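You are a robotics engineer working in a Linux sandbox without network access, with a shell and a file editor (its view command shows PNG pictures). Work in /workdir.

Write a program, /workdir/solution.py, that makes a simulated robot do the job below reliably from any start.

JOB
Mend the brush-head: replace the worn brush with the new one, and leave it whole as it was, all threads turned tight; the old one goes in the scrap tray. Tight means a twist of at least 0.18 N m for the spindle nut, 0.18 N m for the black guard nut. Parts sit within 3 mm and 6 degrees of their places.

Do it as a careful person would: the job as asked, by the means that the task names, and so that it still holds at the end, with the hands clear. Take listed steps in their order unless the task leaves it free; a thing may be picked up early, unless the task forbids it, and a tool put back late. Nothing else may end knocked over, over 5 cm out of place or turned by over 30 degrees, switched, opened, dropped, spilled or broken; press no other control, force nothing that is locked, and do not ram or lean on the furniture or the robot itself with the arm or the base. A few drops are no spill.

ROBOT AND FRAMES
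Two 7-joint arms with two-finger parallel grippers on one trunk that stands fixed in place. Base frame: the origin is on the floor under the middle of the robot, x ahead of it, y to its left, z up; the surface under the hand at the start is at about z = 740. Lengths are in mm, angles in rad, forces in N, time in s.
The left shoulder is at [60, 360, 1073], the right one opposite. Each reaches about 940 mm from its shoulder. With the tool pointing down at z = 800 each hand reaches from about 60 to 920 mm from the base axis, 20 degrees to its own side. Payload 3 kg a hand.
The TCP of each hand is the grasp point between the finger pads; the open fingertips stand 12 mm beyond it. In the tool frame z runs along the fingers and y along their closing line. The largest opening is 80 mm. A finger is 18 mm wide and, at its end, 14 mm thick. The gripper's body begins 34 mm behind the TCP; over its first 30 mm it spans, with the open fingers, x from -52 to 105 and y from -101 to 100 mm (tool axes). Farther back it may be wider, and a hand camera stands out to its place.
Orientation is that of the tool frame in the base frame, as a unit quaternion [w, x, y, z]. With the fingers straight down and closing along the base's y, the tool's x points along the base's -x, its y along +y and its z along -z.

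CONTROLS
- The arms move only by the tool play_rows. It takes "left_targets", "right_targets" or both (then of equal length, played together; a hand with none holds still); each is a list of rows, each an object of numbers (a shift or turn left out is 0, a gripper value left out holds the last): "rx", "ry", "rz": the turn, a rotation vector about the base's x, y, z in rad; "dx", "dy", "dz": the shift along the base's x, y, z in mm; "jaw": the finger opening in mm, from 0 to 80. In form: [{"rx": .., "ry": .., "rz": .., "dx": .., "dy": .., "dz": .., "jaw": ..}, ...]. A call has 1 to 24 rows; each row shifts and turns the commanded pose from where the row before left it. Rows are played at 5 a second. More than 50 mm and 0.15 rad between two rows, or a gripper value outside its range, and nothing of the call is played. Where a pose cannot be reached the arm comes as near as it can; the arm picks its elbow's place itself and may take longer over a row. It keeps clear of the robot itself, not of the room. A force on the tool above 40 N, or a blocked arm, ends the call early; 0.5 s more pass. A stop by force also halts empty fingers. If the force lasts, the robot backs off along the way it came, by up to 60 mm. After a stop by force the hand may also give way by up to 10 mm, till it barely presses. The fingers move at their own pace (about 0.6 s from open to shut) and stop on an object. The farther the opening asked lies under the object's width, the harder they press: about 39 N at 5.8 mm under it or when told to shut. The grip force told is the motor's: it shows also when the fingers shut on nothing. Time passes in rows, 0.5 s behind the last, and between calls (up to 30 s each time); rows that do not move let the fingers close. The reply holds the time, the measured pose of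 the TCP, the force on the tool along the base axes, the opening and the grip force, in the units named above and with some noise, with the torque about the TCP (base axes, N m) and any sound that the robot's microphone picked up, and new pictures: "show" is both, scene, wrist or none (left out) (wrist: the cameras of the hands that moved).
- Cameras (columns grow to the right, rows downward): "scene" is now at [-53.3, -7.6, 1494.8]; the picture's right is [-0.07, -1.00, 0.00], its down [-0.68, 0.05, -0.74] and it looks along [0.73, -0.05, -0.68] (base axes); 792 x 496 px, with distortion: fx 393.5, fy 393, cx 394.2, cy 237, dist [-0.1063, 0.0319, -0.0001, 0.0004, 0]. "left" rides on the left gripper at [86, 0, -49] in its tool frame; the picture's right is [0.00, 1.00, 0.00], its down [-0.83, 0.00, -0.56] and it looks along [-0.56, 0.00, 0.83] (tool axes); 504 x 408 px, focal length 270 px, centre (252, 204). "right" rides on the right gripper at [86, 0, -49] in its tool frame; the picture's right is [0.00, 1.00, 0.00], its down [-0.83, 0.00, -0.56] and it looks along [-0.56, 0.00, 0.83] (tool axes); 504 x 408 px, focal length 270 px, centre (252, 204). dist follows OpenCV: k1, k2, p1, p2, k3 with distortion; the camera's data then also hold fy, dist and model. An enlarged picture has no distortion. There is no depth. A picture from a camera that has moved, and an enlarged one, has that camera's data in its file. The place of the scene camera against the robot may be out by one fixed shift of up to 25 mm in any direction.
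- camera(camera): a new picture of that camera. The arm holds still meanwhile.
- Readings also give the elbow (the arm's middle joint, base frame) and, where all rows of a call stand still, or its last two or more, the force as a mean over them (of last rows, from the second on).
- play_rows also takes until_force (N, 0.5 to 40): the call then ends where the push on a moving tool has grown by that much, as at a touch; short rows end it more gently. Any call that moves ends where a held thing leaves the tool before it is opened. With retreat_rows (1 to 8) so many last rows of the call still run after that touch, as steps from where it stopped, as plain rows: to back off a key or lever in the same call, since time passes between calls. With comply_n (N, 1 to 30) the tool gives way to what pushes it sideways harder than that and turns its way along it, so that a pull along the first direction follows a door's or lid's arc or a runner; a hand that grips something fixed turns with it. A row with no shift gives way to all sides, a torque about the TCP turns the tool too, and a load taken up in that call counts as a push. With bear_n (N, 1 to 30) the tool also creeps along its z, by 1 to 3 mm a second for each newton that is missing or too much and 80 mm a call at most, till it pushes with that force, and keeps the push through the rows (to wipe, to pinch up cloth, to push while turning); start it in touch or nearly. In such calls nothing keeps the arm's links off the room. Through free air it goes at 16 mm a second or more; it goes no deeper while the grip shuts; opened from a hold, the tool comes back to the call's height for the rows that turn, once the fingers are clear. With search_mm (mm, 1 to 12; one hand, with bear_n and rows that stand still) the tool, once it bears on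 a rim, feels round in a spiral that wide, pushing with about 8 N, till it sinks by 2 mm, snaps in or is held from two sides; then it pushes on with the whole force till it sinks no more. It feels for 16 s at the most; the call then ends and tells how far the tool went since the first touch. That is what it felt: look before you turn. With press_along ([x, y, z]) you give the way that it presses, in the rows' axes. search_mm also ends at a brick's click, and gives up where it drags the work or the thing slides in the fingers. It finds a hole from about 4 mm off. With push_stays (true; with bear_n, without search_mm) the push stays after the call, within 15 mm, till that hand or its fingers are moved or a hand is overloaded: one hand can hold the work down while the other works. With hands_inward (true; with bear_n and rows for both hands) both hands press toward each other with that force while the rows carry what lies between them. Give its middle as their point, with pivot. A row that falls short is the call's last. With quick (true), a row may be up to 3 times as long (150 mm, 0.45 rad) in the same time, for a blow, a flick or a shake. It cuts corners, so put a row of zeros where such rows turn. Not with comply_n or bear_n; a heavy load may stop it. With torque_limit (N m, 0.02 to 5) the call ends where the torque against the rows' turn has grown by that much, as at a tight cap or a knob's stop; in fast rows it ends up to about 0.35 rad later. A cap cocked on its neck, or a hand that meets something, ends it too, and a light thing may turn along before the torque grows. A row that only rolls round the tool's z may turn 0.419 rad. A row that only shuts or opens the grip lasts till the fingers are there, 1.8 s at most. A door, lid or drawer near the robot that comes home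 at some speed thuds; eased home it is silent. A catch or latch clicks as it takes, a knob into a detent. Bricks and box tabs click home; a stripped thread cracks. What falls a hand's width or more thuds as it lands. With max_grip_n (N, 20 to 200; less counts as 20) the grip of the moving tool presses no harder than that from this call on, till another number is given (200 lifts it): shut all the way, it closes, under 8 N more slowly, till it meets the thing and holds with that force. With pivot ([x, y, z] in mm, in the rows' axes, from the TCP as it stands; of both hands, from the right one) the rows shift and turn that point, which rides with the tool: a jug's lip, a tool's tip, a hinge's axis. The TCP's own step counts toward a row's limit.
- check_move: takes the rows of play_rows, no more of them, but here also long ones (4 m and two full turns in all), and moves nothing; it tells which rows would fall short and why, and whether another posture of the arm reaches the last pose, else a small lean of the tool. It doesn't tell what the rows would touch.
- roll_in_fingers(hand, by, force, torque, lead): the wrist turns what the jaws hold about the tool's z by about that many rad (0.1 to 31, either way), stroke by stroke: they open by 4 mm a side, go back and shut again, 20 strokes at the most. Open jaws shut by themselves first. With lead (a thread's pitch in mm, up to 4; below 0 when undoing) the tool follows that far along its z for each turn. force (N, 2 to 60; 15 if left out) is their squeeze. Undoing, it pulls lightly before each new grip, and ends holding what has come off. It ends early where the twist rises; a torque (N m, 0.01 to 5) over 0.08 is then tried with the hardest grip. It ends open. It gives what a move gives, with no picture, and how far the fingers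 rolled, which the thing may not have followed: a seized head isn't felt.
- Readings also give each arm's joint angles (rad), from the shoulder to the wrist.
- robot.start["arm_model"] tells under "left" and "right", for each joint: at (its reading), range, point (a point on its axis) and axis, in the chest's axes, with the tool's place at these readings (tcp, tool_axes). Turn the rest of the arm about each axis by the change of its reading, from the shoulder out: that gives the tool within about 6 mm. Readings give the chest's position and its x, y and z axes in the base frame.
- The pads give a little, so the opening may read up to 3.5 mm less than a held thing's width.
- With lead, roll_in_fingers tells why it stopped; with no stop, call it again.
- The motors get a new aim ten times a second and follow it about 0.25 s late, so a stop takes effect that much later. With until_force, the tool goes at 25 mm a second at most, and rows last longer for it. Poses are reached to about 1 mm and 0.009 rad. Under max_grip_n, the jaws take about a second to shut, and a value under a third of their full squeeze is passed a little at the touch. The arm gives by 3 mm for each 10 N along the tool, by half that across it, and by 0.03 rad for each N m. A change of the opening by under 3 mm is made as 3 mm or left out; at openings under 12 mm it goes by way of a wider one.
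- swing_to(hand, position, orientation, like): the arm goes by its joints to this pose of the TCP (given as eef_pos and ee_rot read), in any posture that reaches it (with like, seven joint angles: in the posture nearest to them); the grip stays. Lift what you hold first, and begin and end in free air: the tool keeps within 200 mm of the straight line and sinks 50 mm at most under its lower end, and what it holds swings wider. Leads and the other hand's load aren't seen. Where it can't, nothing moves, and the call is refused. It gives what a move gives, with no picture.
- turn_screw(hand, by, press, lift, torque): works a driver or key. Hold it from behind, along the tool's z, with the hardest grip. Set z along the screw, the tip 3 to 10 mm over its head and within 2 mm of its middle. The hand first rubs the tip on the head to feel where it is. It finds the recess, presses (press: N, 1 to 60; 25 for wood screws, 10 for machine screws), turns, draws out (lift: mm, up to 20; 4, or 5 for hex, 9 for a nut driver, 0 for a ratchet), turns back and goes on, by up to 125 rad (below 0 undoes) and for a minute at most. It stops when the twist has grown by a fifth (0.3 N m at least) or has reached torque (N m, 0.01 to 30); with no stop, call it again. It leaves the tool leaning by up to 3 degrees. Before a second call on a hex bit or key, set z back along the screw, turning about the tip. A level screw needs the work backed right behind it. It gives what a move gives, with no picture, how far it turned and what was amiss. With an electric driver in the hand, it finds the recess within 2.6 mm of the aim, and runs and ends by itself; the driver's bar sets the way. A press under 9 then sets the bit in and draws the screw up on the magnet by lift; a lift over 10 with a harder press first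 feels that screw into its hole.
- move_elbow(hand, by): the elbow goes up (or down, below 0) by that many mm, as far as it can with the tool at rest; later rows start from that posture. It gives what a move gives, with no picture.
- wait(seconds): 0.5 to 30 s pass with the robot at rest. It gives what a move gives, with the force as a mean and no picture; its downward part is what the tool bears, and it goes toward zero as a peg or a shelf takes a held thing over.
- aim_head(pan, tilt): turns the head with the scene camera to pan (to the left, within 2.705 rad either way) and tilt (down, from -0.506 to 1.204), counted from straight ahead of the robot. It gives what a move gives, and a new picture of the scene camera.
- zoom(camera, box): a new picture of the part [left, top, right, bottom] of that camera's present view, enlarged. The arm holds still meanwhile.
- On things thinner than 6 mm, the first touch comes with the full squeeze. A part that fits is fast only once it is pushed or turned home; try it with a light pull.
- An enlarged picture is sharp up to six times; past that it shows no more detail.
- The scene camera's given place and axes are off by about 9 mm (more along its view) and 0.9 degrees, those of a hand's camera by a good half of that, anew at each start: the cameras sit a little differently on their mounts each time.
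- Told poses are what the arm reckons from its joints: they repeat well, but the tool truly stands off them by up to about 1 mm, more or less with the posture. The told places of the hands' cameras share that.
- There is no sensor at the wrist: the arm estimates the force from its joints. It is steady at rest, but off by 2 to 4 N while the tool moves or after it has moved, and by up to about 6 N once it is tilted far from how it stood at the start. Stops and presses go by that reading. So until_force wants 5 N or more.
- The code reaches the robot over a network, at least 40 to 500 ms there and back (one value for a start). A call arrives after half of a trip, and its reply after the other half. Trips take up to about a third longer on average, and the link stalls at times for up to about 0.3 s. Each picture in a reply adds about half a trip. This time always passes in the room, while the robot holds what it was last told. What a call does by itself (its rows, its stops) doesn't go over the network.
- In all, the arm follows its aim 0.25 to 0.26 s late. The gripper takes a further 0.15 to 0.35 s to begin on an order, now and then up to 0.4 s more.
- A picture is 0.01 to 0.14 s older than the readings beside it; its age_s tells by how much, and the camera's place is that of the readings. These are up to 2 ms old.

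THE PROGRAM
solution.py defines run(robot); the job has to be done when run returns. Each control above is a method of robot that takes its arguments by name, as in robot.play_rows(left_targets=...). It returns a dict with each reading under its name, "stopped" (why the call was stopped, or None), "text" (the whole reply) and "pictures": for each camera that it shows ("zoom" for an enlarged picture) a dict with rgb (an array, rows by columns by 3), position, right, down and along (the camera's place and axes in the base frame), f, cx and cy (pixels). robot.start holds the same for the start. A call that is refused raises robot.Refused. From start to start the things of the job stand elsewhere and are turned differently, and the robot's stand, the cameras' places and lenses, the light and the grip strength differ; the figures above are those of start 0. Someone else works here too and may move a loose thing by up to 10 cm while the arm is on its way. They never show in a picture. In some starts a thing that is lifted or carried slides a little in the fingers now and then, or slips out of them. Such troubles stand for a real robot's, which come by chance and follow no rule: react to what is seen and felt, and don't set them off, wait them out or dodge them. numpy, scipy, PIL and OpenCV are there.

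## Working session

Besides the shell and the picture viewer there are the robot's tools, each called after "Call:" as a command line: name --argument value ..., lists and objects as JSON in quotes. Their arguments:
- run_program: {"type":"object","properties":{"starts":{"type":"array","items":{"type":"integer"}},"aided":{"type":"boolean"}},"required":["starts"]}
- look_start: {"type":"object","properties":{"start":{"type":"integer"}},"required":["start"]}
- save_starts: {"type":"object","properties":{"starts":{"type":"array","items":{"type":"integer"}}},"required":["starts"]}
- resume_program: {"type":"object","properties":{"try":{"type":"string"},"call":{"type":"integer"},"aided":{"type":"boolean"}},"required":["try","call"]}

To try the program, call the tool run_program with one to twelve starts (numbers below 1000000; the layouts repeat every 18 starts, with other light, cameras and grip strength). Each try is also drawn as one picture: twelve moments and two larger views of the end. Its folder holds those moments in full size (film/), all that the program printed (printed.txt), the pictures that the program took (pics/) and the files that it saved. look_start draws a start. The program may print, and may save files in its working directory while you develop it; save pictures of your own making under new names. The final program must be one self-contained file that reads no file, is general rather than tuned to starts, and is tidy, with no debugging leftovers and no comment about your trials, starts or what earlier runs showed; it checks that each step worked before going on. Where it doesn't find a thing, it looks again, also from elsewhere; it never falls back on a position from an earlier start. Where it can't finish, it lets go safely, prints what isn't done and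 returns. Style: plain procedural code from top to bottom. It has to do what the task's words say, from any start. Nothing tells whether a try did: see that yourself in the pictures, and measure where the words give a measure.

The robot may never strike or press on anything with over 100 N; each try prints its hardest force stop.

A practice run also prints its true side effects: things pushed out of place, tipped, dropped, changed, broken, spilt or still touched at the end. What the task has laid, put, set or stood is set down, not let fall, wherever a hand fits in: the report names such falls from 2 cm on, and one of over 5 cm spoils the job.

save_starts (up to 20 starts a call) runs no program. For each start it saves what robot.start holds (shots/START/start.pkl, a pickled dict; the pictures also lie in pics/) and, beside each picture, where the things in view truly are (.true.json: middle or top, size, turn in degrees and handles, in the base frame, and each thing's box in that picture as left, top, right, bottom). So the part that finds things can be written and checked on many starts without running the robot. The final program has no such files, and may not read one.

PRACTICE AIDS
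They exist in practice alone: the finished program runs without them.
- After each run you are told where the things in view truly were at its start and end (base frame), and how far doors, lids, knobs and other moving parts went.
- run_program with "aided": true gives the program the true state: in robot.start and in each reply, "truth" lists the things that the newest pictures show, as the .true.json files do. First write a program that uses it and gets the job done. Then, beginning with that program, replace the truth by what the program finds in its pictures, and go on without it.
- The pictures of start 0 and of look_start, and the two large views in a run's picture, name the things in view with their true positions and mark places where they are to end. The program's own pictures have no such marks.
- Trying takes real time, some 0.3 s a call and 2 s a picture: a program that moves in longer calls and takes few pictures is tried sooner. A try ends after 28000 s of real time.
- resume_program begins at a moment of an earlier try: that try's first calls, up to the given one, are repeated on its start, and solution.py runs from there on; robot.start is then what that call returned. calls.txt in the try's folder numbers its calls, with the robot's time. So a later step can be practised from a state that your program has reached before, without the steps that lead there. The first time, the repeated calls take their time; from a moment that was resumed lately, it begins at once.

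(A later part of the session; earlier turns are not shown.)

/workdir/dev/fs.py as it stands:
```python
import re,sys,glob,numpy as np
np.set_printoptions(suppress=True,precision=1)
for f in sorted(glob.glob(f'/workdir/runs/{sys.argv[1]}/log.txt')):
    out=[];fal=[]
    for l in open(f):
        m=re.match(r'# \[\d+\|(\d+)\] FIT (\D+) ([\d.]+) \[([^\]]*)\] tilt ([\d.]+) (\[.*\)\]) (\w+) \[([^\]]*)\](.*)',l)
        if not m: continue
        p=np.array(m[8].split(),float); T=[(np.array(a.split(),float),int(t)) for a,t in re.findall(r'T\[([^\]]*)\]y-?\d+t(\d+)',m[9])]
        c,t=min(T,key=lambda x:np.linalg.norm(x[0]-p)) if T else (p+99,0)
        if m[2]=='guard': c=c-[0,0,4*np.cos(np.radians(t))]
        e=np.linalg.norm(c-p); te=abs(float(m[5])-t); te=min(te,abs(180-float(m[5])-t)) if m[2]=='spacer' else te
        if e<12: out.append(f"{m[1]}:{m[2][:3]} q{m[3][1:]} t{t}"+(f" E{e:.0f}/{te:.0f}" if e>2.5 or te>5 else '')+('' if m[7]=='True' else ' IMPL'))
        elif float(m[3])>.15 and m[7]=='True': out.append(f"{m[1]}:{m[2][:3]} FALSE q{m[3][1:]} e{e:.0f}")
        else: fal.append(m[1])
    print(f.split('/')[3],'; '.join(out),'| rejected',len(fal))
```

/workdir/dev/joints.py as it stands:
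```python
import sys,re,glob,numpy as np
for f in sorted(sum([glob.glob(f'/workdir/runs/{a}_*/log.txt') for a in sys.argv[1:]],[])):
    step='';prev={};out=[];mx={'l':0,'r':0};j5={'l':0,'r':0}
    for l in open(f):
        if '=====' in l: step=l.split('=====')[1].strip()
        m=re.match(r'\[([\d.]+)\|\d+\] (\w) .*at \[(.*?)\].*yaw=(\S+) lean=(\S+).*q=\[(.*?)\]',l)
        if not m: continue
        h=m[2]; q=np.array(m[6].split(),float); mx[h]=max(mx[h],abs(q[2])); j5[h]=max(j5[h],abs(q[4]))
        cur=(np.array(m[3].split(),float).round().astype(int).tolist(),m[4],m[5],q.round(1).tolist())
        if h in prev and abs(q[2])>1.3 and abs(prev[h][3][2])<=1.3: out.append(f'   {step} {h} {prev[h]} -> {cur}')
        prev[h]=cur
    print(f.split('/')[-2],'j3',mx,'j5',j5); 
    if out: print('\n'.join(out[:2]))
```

```bash
cd /workdir; python dev/stat.py 021 2>&1 | cut -c1-230; grep -h ' seated ' runs/021_*/log.txt | sed -E 's/^# [^ ]* seated //; s/ T.*//' | python -c "
import sys,re,numpy as np,collections
D=collections.defaultdict(list)
for l in sys.stdin:
    m=re.match(r'(\D+) ([\d.-]+) \[(.*)\]',l); D[m[1]].append(f'{m[2][1:]}/{np.linalg.norm(np.array(m[3].split(),float)):.1f}')
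for k,v in D.items(): print(k,*v)"; grep -h ' spot ' runs/021_*/log.txt | sed -E 's/^# [^ ]* spot //; s/ \[.*//' | python -c "
import sys,re,numpy as np,collections
D=collections.defaultdict(list)
for l in sys.stdin:
    m=re.match(r'(\D+) ([\d.-]+)',l); D[m[1]].append(float(m[2]))
for k,v in D.items(): print(k,len(v),sorted(v)[:4],max(v))"; grep -h ' check ' runs/021_*/log.txt | wc -l; grep -hc SWING runs/021_*/log.txt | tr '\n' ' '; grep -h 'SWING False' runs/021_*/log.txt; python dev/joints.py 021 | cut -c1-200 | tail -15
```

```text
021_start0 cal ['0.5', '0.4'] shift new0.1 spa0.1 gre0.2 fla0.1 spi0.1 gua0.2 rig0.2 lef0.1 | ins new:0:9 lef:0:9
     free [6.75, 6.75, 6.0] tight 6.06:0.43,0.41,0.32 6.27:0.59,0.73,0.45 6.06:0.35,0.35,0.28,0.63 stops 3
021_start10 cal ['0.34', '0.34'] shift spa0.1 gre0.2 fla0.4 spi0.5 gua0.1 rig0.4 lef0.1 | ins 
     free [6.75, 6.75, 6.75] tight 6.05:0.57,0.54,0.54 6.08:0.64,0.67,0.63 6.06:0.2,0.12,0.29,0.41,0.41 stops 5
021_start11 cal ['0.39', '0.3'] shift new0.1 spa0.3 gre0.1 fla0.6 spi0.4 gua0.1 rig0.5 lef0.3 | ins rig:0:9 rig:1.4:6 rig:1.4:9 rig:1.4:6 rig:1.4:9 rig:1.4:6 rig:1.4:9 rig:1.4:6 rig:1.4:9 rig:1.4:6 rig:1.4:9 rig:1.4:6 rig:1.4:9 ri
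     free [6.75, 6.33, 6.75] tight 6.06:0.47,0.55,0.5 6.04:0.39,0.57,0.61 6.15:0.27,0.34,0.59 stops 3
021_start12 cal ['1.11', '0.57'] shift  | ins 
     free [6.75, 6.75] tight  stops 0
021_start14 cal ['0.37', '0.32'] shift new0.2 spa0.1 gre0.1 fla0.3 spi0.5 gua0.1 rig0.1 lef0.2 | ins spa:0:9 spa:1.4:6 spa:1.4:9 spa:1.4:6 spa:1.4:9 spa:1.4:6
     free [6.75, 6.75, 6.0] tight 6.05:0.21,0.37,0.43,0.36 6.03:0.42,0.27,0.37 6.02:0.34,0.24,0.35,0.16,0.59 stops 4
021_start2 cal ['0.33', '0.35'] shift new0.1 spa0.2 gre0.2 fla0.4 spi0.2 gua0.2 rig0.0 lef0.2 | ins 
     free [6.75, 6.75, 6.75] tight 6.06:0.27,0.48,0.51 6.05:0.34,0.32,0.67 6.03:0.27,0.13,0.47,0.46 stops 3
021_start3 cal ['0.38', '0.45'] shift  | ins 
     free [6.75] tight  stops 0
021_start5 cal ['0.42', '0.47'] shift new0.3 spa0.3 gre0.1 fla0.1 spi0.5 gua0.1 rig0.2 lef0.1 | ins 
     free [6.75, 6.0, 6.75] tight 6.83:0.66,0.71,0.56 5.95:0.38,0.45,0.48 6.06:0.47,0.62,0.71 stops 5
021_start6 cal ['0.94', '0.55'] shift new0.1 spa0.1 gre0.2 fla0.2 spi3.5 spi0.4 gua0.5 rig0.4 lef0.2 | ins new:0:9 spa:0:9
     free [6.75, 6.0, 6.0] tight 6.05:0.51,0.34,0.38 6.07:0.54,0.55,0.5 6.04:0.35,0.38,0.49 stops 3
021_start7 cal ['0.48', '0.46'] shift new0.3 spa0.2 gre0.2 fla0.1 spi0.1 gua0.1 rig5.6 rig0.1 lef0.1 | ins spa:0:9 fla:0:9 fla:1.4:6 fla:1.4:9 fla:1.4:6 fla:1.4:9 fla:1.4:6 gua:0:9 gua:1.4:6 gua:1.4:9 gua:1.4:6 gua:1.4:9 gua:1.4:6
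     free [6.75, 6.0, 6.75, 6.06] tight 6.04:0.3,0.4,0.32,0.31,0.48 6.04:0.3,0.31,0.31,0.3,0.46 6.03:0.14,0.35,0.3,0.38,0.5 stops 3
021_start8 cal ['0.51', '0.39'] shift new0.1 | ins 
     free [6.75, 6.75, 6.0] tight  stops 0
021_start9 cal ['0.37', '0.39'] shift new0.0 spa0.3 gre0.2 fla0.5 spi0.1 gua0.2 rig0.3 lef0.3 | ins fla:0:9 spi:0:9 spi:1.4:6 spi:1.4:9 spi:1.4:6 spi:1.4:9
     free [6.75, 6.0, 6.0] tight 6.09:0.34,0.26,0.28,0.5,0.48 6.06:0.3,0.41,0.46 6.07:0.48,0.48,0.27 stops 3
new brush .26/1.0 .37/1.1 .32/0.9 .27/0.6 .25/0.1 .38/0.3 .29/0.4 .32/0.1 .31/0.6
spacer .42/0.8 .44/0.8 .46/0.4 .4/1.2 .52/0.4 .49/0.9 .43/0.8 .53/0.5
green brush .47/0.2 .47/0.7 .46/0.9 .49/1.0 .52/0.4 .47/0.4 .48/0.7 .51/0.6 .47/1.0
flange .47/1.0 .49/0.3 .45/0.7 .44/0.6 .49/0.7 .46/1.1 .46/0.2 .5/0.2 .45/0.7
spindle nut .58/0.9 .67/0.8 .67/0.2 .59/0.5 .67/0.5 .51/0.9 .57/0.6 .65/0.7 .59/0.9
guard .66/0.6 .48/1.5 .59/1.5 .63/0.7 .54/0.4 .64/1.0 .66/0.6 .54/1.0 .57/0.4
right nut .69/0.6 .59/0.4 .74/1.4 .62/0.5 .62/0.4 .6/0.8 .63/0.7 .58/0.5 .63/0.4
left nut .75/0.3 .75/0.1 .75/0.4 .77/0.5 .66/0.0 .73/0.9 .72/0.1 .66/0.2 .75/0.6
right nut 20 [0.63, 0.64, 0.64, 0.64] 0.67
guard 37 [0.5, 0.51, 0.53, 0.53] 0.67
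spindle nut 21 [0.56, 0.57, 0.57, 0.57] 0.6
green brush 20 [0.62, 0.62, 0.62, 0.64] 0.69
spacer 26 [0.03, 0.19, 0.71, 0.71] 0.77
worn brush 20 [0.48, 0.48, 0.5, 0.51] 0.56
new brush 18 [0.07, 0.08, 0.65, 0.65] 0.7
flange 19 [0.58, 0.58, 0.59, 0.59] 0.65
left nut 21 [0.56, 0.64, 0.65, 0.65] 0.67
0
0 0 0 2 0 0 1 0 0 1 1 1    take_off guard r ([62, -180, 43], '89', '-22', [0.3, 0.6, 0.3, 2.3, -0.2, -0.2, -1.0]) -> ([176, -149, 359], '172', '90', [-1.2, -1.5, 1.5, 2.5, 0.0, -0.4, -1.7])
   take_off guard l ([-424, -174, 358], '0', '0', [-0.8, -0.5, 0.5, 2.5, 0.3, 1.2, -0.5]) -> ([1, -290, 269], '11', '0', [-0.7, -0.6, 1.4, 2.3, 0.6, 1.0, 0.5])
021_start14 j3 {'l': np.float64(0.88), 'r': np.float64(1.13)} j5 {'l': np.float64(2.03), 'r': np.float64(2.11)}
021_start2 j3 {'l': np.float64(0.88), 'r': np.float64(1.24)} j5 {'l': np.float64(2.15), 'r': np.float64(2.06)}
021_start3 j3 {'l': np.float64(2.26), 'r': np.float64(1.22)} j5 {'l': np.float64(1.73), 'r': np.float64(1.31)}
   take_off left nut l ([58, 28, 210], '-186', '0', [-0.0, 1.2, 1.1, 0.9, -1.0, 1.4, -2.5]) -> ([-450, -172, 359], '0', '0', [-2.4, 0.8, 2.3, 2.4, -0.6, 1.3, 0.2])
021_start5 j3 {'l': np.float64(0.9), 'r': np.float64(1.17)} j5 {'l': np.float64(1.51), 'r': np.float64(2.15)}
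021_start6 j3 {'l': np.float64(0.9), 'r': np.float64(1.43)} j5 {'l': np.float64(1.46), 'r': np.float64(2.15)}
   put_on green brush r ([23, -94, 210], '125', '0', [-0.5, 0.9, 1.3, 1.8, -0.9, 1.2, -1.1]) -> ([-11, -86, 209], '195', '0', [-0.4, 1.1, 1.4, 1.7, -1.1, 1.3, -2.2])
   put_on flange r ([1, 1, 162], '173', '45', [-0.3, 0.9, 1.0, 1.8, -1.9, 0.9, -1.3]) -> ([45, -209, 210], '83', '0', [-0.7, 0.6, 1.4, 2.2, -0.8, 1.0, -0.3])
021_start7 j3 {'l': np.float64(2.51), 'r': np.float64(2.23)} j5 {'l': np.float64(2.19), 'r': np.float64(2.04)}
   take_off guard l ([47, -162, 211], '-133', '0', [-0.6, 0.4, 1.3, 2.3, -0.5, 0.8, -1.3]) -> ([81, -155, 210], '-203', '0', [-0.5, 0.6, 1.4, 2.1, -0.8, 1.0, -2.3])
   take_off guard l ([-1, -187, 271], '-0', '0', [-0.5, -0.3, 1.1, 2.4, 0.4, 0.9, 0.4]) -> ([73, -236, 211], '5', '0', [-0.7, -0.2, 1.6, 2.4, 0.2, 0.8, 0.7])
021_start8 j3 {'l': np.float64(0.74), 'r': np.float64(1.18)} j5 {'l': np.float64(2.33), 'r': np.float64(2.38)}
021_start9 j3 {'l': np.float64(0.85), 'r': np.float64(1.23)} j5 {'l': np.float64(2.02), 'r': np.float64(2.17)}
```

```bash
cd /workdir; awk '/===== put_on right nut/,/tight after/' runs/021_start11/log.txt | grep -E '^#|lean=-12' | grep -v "n=1  at" | sed -E 's/q=\[.*//; s/  +/ /g' | cut -c1-190 | awk 'NR<=14 || /insert/' | head -48; grep -E 'CAL' runs/021_start11/log.txt
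```

```text
# [1158|643] ===== put_on right nut
# [1162|645] best of 27 0 right [ 134.8 -213.86 15.61] [102. -12. -0.] room 8.0 merit 5.6
[1166.4|646] r n=13 at [ 134.34 -213.44 210.33] e=[0.3 0.54 0.33] yaw=102 lean=-12 eR=[ 2. -3. 2.] F=[-1.6 0. 0. ] Tz=0.11 w=57.9 g=0.0 
[1168.7|647] r n=5 at [ 134.69 -213.21 66.83] e=[0.6 0.24 1.22] yaw=102 lean=-12 eR=[ 1. -4. 2.] F=[-1. 2.1 -1.6] Tz=-0.04 w=57.9 g=0.0 
# [1169|648] spot right nut 0.66 [-0.11 -0.62 0. ] [ 135.38 -214.1 14. ] 0.0 T[556. 128. 747.]y72t0 T[ 602. -134. 747.]y65t0 [ 602.59 -134.06 754.37]
[1170.2|649] r n=2 at [ 134.47 -213.78 46.73] e=[0.11 0.96 1.12] yaw=102 lean=-12 eR=[ 2. -3. 2.] F=[-1.5 0.7 -0.9] Tz=0.18 w=38.1 g=0.1 
[1173.2|650] r n=12 {'until_force': 6} at [ 134.85 -213.45 17.03] e=[0.51 0.66 1.42] yaw=102 lean=-12 eR=[ 1. -4. 2.] F=[-0.8 -0.1 0.6] Tz=0.22 w=38.1 g=0.1 
[1174.4|651] r n=1 {'max_grip_n': 40} at [ 134.82 -213.55 17.03] e=[0.41 0.66 1.42] yaw=102 lean=-12 eR=[ 1. -4. 2.] F=[-0.9 0. 0.6] Tz=0.22 w=26.9 g=33.3 
# [1174|652] in hand right nut 0.53 [-4.43 0.24 0. ] 26.9 T[556. 128. 747.]y72t0 T[ 603. -133. 747.]y65t0 [ 603. -133.4 757.4]
[1177.0|653] r n=10 at [ 134.93 -213.98 211.23] e=[0.01 0.46 1.23] yaw=102 lean=-12 eR=[ 2. -3. 2.] F=[ 0.5 0.6 -1.2] Tz=0.04 w=26.9 g=33.6 
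# [1178|654] elbow [-0.26 0.79 0.58 2.04 -0.44 0.45 -1.21] [-0.39 0.35 0.78 2.08 -0.04 0.78 -1.41] None
[1181.3|655] r n=12 at [ 77.66 0.57 211.73] e=[0.48 0.46 1.73] yaw=12 lean=-12 eR=[-4. -5. 2.] F=[ 0.1 -1.2 -0.8] Tz=0.14 w=26.9 g=32.6 
# [1181|655] RESYNC [0.48 0.46 1.73]
# [1182|657] refresh right [ 0.96 -0.22 0. -0.65] [0.2 0.4]
# [1188|660] insert right nut 0 6 [0.21 0.65 4.92] [-0.8 0. -1.2]
# [1189|661] insert right nut 0 9 [0.01 0.45 4.92] [-1. 0. -2.]
# [1192|664] insert right nut 1.4 6 [1.51 0.15 4.72] [-0.7 -0.1 -1.2]
# [1194|665] insert right nut 1.4 9 [1.51 0.25 4.82] [-0.7 0. -1.4]
# [1197|668] insert right nut 1.4 6 [0.41 1.35 4.82] [ 0.6 0.4 -1. ]
# [1198|669] insert right nut 1.4 9 [1.01 1.45 4.82] [ 0.3 0. -0.7]
# [1202|672] insert right nut 1.4 6 [-0.79 0.55 4.82] [ 0.6 -1. 0.5]
# [1203|673] insert right nut 1.4 9 [0.01 1.25 4.82] [ 0. -1.8 -0.8]
# [1206|676] insert right nut 1.4 6 [-2.39 -0.35 4.72] [-0.2 -0.5 -0.3]
# [1208|677] insert right nut 1.4 9 [-2.09 -0.15 4.72] [-0.3 -0.5 -0.4]
# [1211|680] insert right nut 1.4 6 [-0.69 -1.15 4.72] [-0.3 -0.2 -0.1]
# [1212|681] insert right nut 1.4 9 [-0.79 -1.25 4.72] [-0.9 0.6 0.1]
# [1216|684] insert right nut 1.4 6 [ 0.01 -1.25 4.72] [-0.6 0.6 -0.2]
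# [1217|685] insert right nut 1.4 9 [ 1.01 -1.25 4.72] [-0.5 0.3 0. ]
# [1220|688] insert right nut 2.8 6 [ 2.51 -0.05 4.72] [ 0.1 -0.3 -0.9]
# [1222|689] insert right nut 2.8 9 [ 2.91 -0.05 4.62] [ 0.2 -0.1 -1.5]
# [1225|692] insert right nut 2.8 6 [2.11 1.45 4.72] [ 1.4 -0.9 -1.9]
# [1226|693] insert right nut 2.8 9 [2.11 1.55 4.72] [ 1.1 -0.8 -2.1]
# [1230|696] insert right nut 2.8 6 [1.31 2.45 4.62] [ 0.7 -1. -1.5]
# [1231|697] insert right nut 2.8 9 [0.51 2.95 4.52] [ 1.2 -1.4 -1.7]
# [1234|700] insert right nut 2.8 6 [-0.99 1.85 4.52] [ 1.2 -0.5 -1.2]
# [1236|701] insert right nut 2.8 9 [0.21 2.15 4.42] [ 0.6 -0.6 -0.8]
# [1239|704] insert right nut 2.8 6 [-3.49 1.95 4.52] [ 0.7 -0.1 -2. ]
# [1240|705] insert right nut 2.8 9 [-2.89 1.85 4.52] [ 0.4 0.1 -1.8]
# [1243|708] insert right nut 2.8 6 [-2.99 0.05 4.52] [-0.2 -0.1 -1. ]
# [1245|709] insert right nut 2.8 9 [-2.69 0.35 4.42] [-0.1 -0.4 -1.6]
# [1248|712] insert right nut 2.8 6 [-3.19 -1.85 4.42] [-0.5 0.7 0.1]
# [1249|713] insert right nut 2.8 9 [-2.19 -1.65 4.42] [-0.4 0.2 0.3]
# [1252|716] insert right nut 2.8 6 [-0.99 -3.05 1.62] [-1.2 -0.8 1.4]
# [22|22] CAL left [5, 3, 4, 4, 3, 4] [782.36  45.02 739.21   0.22] 12.48 [ 1.86 -1.01  6.63 -3.67  4.61  9.36] 0.39 0.9 T[783.  45. 840.]y-78t0
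# [40|36] CAL right [4, 5, 4, 3, 3, 3] [782.61  44.76 740.37   0.22] 12.43 [ 4.36  5.03  2.14 -3.52  3.84 -7.55] 0.3 0.6 T[783.  45. 840.]y-78t0
```

```bash
cd /workdir; for p in "9 spindle nut" "7 flange" "7 guard" "14 spacer"; do set -- $p; s=$1; shift; echo "== $p"; awk "/===== put_on $*/,/ seated /" runs/021_start$s/log.txt | grep -E -B1 ' (insert|in hand|refresh) ' | grep -v '^--' | sed -E 's/q=\[.*//; s/  +/ /g' | cut -c1-170 | awk '/^#/ || NR<8'; done
```

```text
== 9 spindle nut
[998.1|560] r n=1 {'max_grip_n': 40} at [ -48.6 -206.81 15.06] e=[-0.52 0.03 0.26] yaw=-5 lean=0 eR=[ 6. -4. 5.] F=[ 0.5 0.8 -0.6] Tz=0.12 w=30.5 g=33.2 
# [998|561] in hand spindle nut 0.61 [-3.23 -0.03 0. ] 30.5 T[467. 52. 747.]y162t0 [467. 52.2 755.5]
[1001.9|562] r n=14 at [ 0.73 0.48 209.76] e=[ 0.41 -0.77 -0.24] yaw=-5 lean=0 eR=[ 4. -4. 5.] F=[-0.6 -0.7 0.2] Tz=-0.04 w=30.5 g=33.1 
# [1002|563] refresh right [ 0.01 0.35 0. -0.04] [0.1 0.1 0.2 0.2]
# [1002|563] in hand spindle nut 0.55 [-3.17 -0. 0. ] 30.5 T[669. -17. 942.]y162t0 [668.7 -16.5 950.2]
[1008.5|566] r n=7 {'until_force': 6} at [ -0.65 0.74 148.06] e=[0.79 0.58 6.56] yaw=210 lean=0 eR=[-5. -5. 0.] F=[-0.4 0.1 0.2] Tz=-0.16 w=29.4 g=32.5 
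# [1008|566] insert spindle nut 0 6 [0.79 0.58 2.56] [-0.4 0.1 0.2]
# [1010|567] insert spindle nut 0 9 [0.79 0.58 2.56] [-0.3 -0.6 0.2]
# [1013|570] insert spindle nut 1.4 6 [ 0.39 -0.62 2.06] [-0.2 -1.3 1.4]
# [1014|571] insert spindle nut 1.4 9 [ 0.39 -0.62 2.06] [-0.2 -1.3 1.7]
# [1018|574] insert spindle nut 1.4 6 [0.79 0.78 3.56] [-1.2 0.4 1.5]
# [1019|575] insert spindle nut 1.4 9 [1.59 0.98 1.76] [-1.9 0.4 2. ]
== 7 flange
[1091.7|611] l n=1 {'max_grip_n': 40} at [ 45.53 -209.68 16.13] e=[0.53 0.49 0.13] yaw=-0 lean=0 eR=[ 4. 4. -1.] F=[-0.5 -0.1 3. ] Tz=-0.02 w=26.1 g=33.7 
# [1092|612] in hand flange 0.66 [0.37 0.19 0. ] 26.1 T[417. 27. 746.]y-180t1 [416.9 27.2 757.4]
[1096.1|613] l n=14 at [ 0.01 -0.22 209.93] e=[-0.22 -0.01 -0.07] yaw=-0 lean=0 eR=[ 2. 4. -1.] F=[ 0.9 -0.1 -1.7] Tz=-0.13 w=26.1 g=33.8 
# [1096|614] refresh left [-0.16 -0.83 0. -0.11] [0.2 0.2 0.2 0.4]
# [1096|614] in hand flange 0.62 [0.32 0.2 0. ] 26.1 T[627. 72. 940.]y-180t1 [626.5 72.1 951.2]
[1102.2|617] l n=14 {'until_force': 6} at [ -0.02 0.14 134.73] e=[0.14 0.22 8.73] yaw=-0 lean=0 eR=[2. 4. 0.] F=[ 0. -2.6 -0.6] Tz=-0.03 w=26.1 g=34.4 
# [1102|617] insert flange 0 6 [0.14 0.22 4.73] [ 0. -2.6 -0.6]
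# [1104|618] insert flange 0 9 [-0.06 0.52 4.33] [-0.1 -2.7 -0.4]
# [1106|621] insert flange 1.4 6 [2.04 0.42 6.33] [ 1.7 -1.2 0.3]
# [1108|622] insert flange 1.4 9 [1.94 0.52 6.23] [ 1.2 -1.7 0.3]
# [1111|625] insert flange 1.4 6 [1.14 0.82 5.43] [-0.3 -2.1 -0.6]
# [1112|626] insert flange 1.4 9 [0.64 1.02 4.73] [-0.8 -1.6 0. ]
# [1116|629] insert flange 1.4 6 [-0.06 0.92 0.03] [ 1. -1.1 0. ]
== 7 guard
[1290.5|723] l n=6 at [ 0.01 -0.2 210.23] e=[-0.2 -0.01 0.23] yaw=-0 lean=0 eR=[-4. 0. 6.] F=[0.9 1. 0.3] Tz=0.03 w=80.0 g=0.1 
# [1290|724] refresh left [-0.12 -0.48 0. 0.07] [0.1 0.2 0.1 0.3]
[1300.8|731] l n=1 {'max_grip_n': 40} at [ -1.62 -279.69 13.23] e=[0.65 0.15 0.23] yaw=-91 lean=0 eR=[ 0. 0. 10.] F=[ 0. -0.3 -1.6] Tz=0.0 w=47.9 g=33.8 
# [1301|732] in hand guard 0.57 [0.15 1.13 0. ] 47.9 T[347. 74. 747.]y-90t0 [347. 74.1 754.5]
[1304.9|733] l n=16 at [ -1.47 0.72 211.83] e=[ 0.6 0.99 -0.17] yaw=-90 lean=0 eR=[ 3. -0. 9.] F=[-0.6 0.6 -1.9] Tz=-0.05 w=47.9 g=34.0 
# [1305|734] in hand guard 0.54 [0.23 1.16 0. ] 47.9 T[627. 72. 946.]y-90t0 [627.4 72.5 953.1]
[1309.2|737] l n=11 {'until_force': 6} at [ -1.27 0.82 167.93] e=[ 0.83 1.04 14.93] yaw=-89 lean=0 eR=[-3. -0. 10.] F=[ 0.9 -3.1 -1.7] Tz=0.06 w=47.9 g=34.2 
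# [1309|737] insert guard 0 6 [ 0.83 1.04 10.93] [ 0.9 -3.1 -1.7]
# [1310|738] insert guard 0 9 [ 0.93 0.94 10.03] [-0.7 -0.8 -1.9]
# [1314|741] insert guard 1.4 6 [ 1.53 0.54 10.73] [ 0. 1.4 -1.5]
# [1315|742] insert guard 1.4 9 [1.73 0.74 9.63] [-2.4 2.6 0.9]
# [1318|745] insert guard 1.4 6 [-0.07 0.44 10.03] [ 2.1 1.5 -1. ]
# [1319|746] insert guard 1.4 9 [0.53 0.64 8.93] [ 1.8 0.2 -0.2]
# [1323|749] insert guard 1.4 6 [-0.77 0.34 0.93] [2.4 0.2 2. ]
== 14 spacer
[690.0|342] r n=1 {'max_grip_n': 40} at [ 99.27 -117.83 27.49] e=[ 0.01 0.28 -1.06] yaw=167 lean=45 eR=[ 2. -2. 7.] F=[-2.1 -1.6 -1.2] Tz=0.5 w=26.9 g=31.1 
# [690|343] in hand spacer 0.7 [ 0.35 -0.49 0. ] 26.9 T[ 529. -139. 758.]y-103t0 [ 529.6 -138.8 768. ]
[694.1|344] r n=13 at [ -0.51 0.26 209.09] e=[ 0.29 0.49 -0.91] yaw=177 lean=45 eR=[ 4. -1. 2.] F=[-1.4 -1.2 -1.2] Tz=0.26 w=26.9 g=31.2 
# [694|345] refresh right [ 0.18 0.16 0. -0.05] [0.1 0.1 0.1]
# [694|345] in hand spacer 0.61 [ 0.3 -0.35 0. ] 26.9 T[652. -46. 940.]y-94t0 [652.8 -45.4 949.6]
[700.6|348] r n=30 {'until_force': 6} at [ -0.25 0.4 134.49] e=[ 0.13 0.59 47.94] yaw=177 lean=45 eR=[4. 1. 3.] F=[-1.1 -1.2 -2.3] Tz=0.46 w=26.9 g=31.0 
# [701|348] insert spacer 0 6 [ 0.13 0.59 43.94] [-1.1 -1.2 -2.3]
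# [702|349] insert spacer 0 9 [-0.07 0.29 43.54] [-1.1 -0.7 -1.7]
# [706|352] insert spacer 1.4 6 [ 1.43 0.39 44.64] [-0.5 0. -0.1]
# [708|353] insert spacer 1.4 9 [ 1.33 0.39 44.24] [-0.4 0.4 -0.8]
# [711|356] insert spacer 1.4 6 [ 1.13 0.19 43.94] [0.2 0.9 0. ]
# [713|357] insert spacer 1.4 9 [ 1.23 0.09 43.74] [-1.6 0.5 -0.2]
# [720|360] insert spacer 1.4 6 [-0.17 0.59 -0.36] [ 2.3 -2.6 -1.5]
```

```bash
cd /workdir; wc -l dev/main.py; cat dev/build.sh
```

```text
1553 dev/main.py
#!/bin/bash
# build.sh [steps|final]
cd /workdir
if [ "$1" = final ]; then grep -v '#D$' dev/main.py | cat -s > /tmp/s.py; python - <<'P'
import re
s=open('/workdir/dev/main.py').read()
s='\n'.join(l for l in s.split('\n') if not l.endswith('#D'))
s=re.sub(r'\n{4,}','\n\n\n',s)
open('/workdir/solution.py','w').write(s)
P
else cp dev/main.py solution.py; echo "STEPS = ${1:-99}; DROP = ${2:-(0,0,0,0)}" >> solution.py; fi
python -c "import ast;ast.parse(open('/workdir/solution.py').read())"
```

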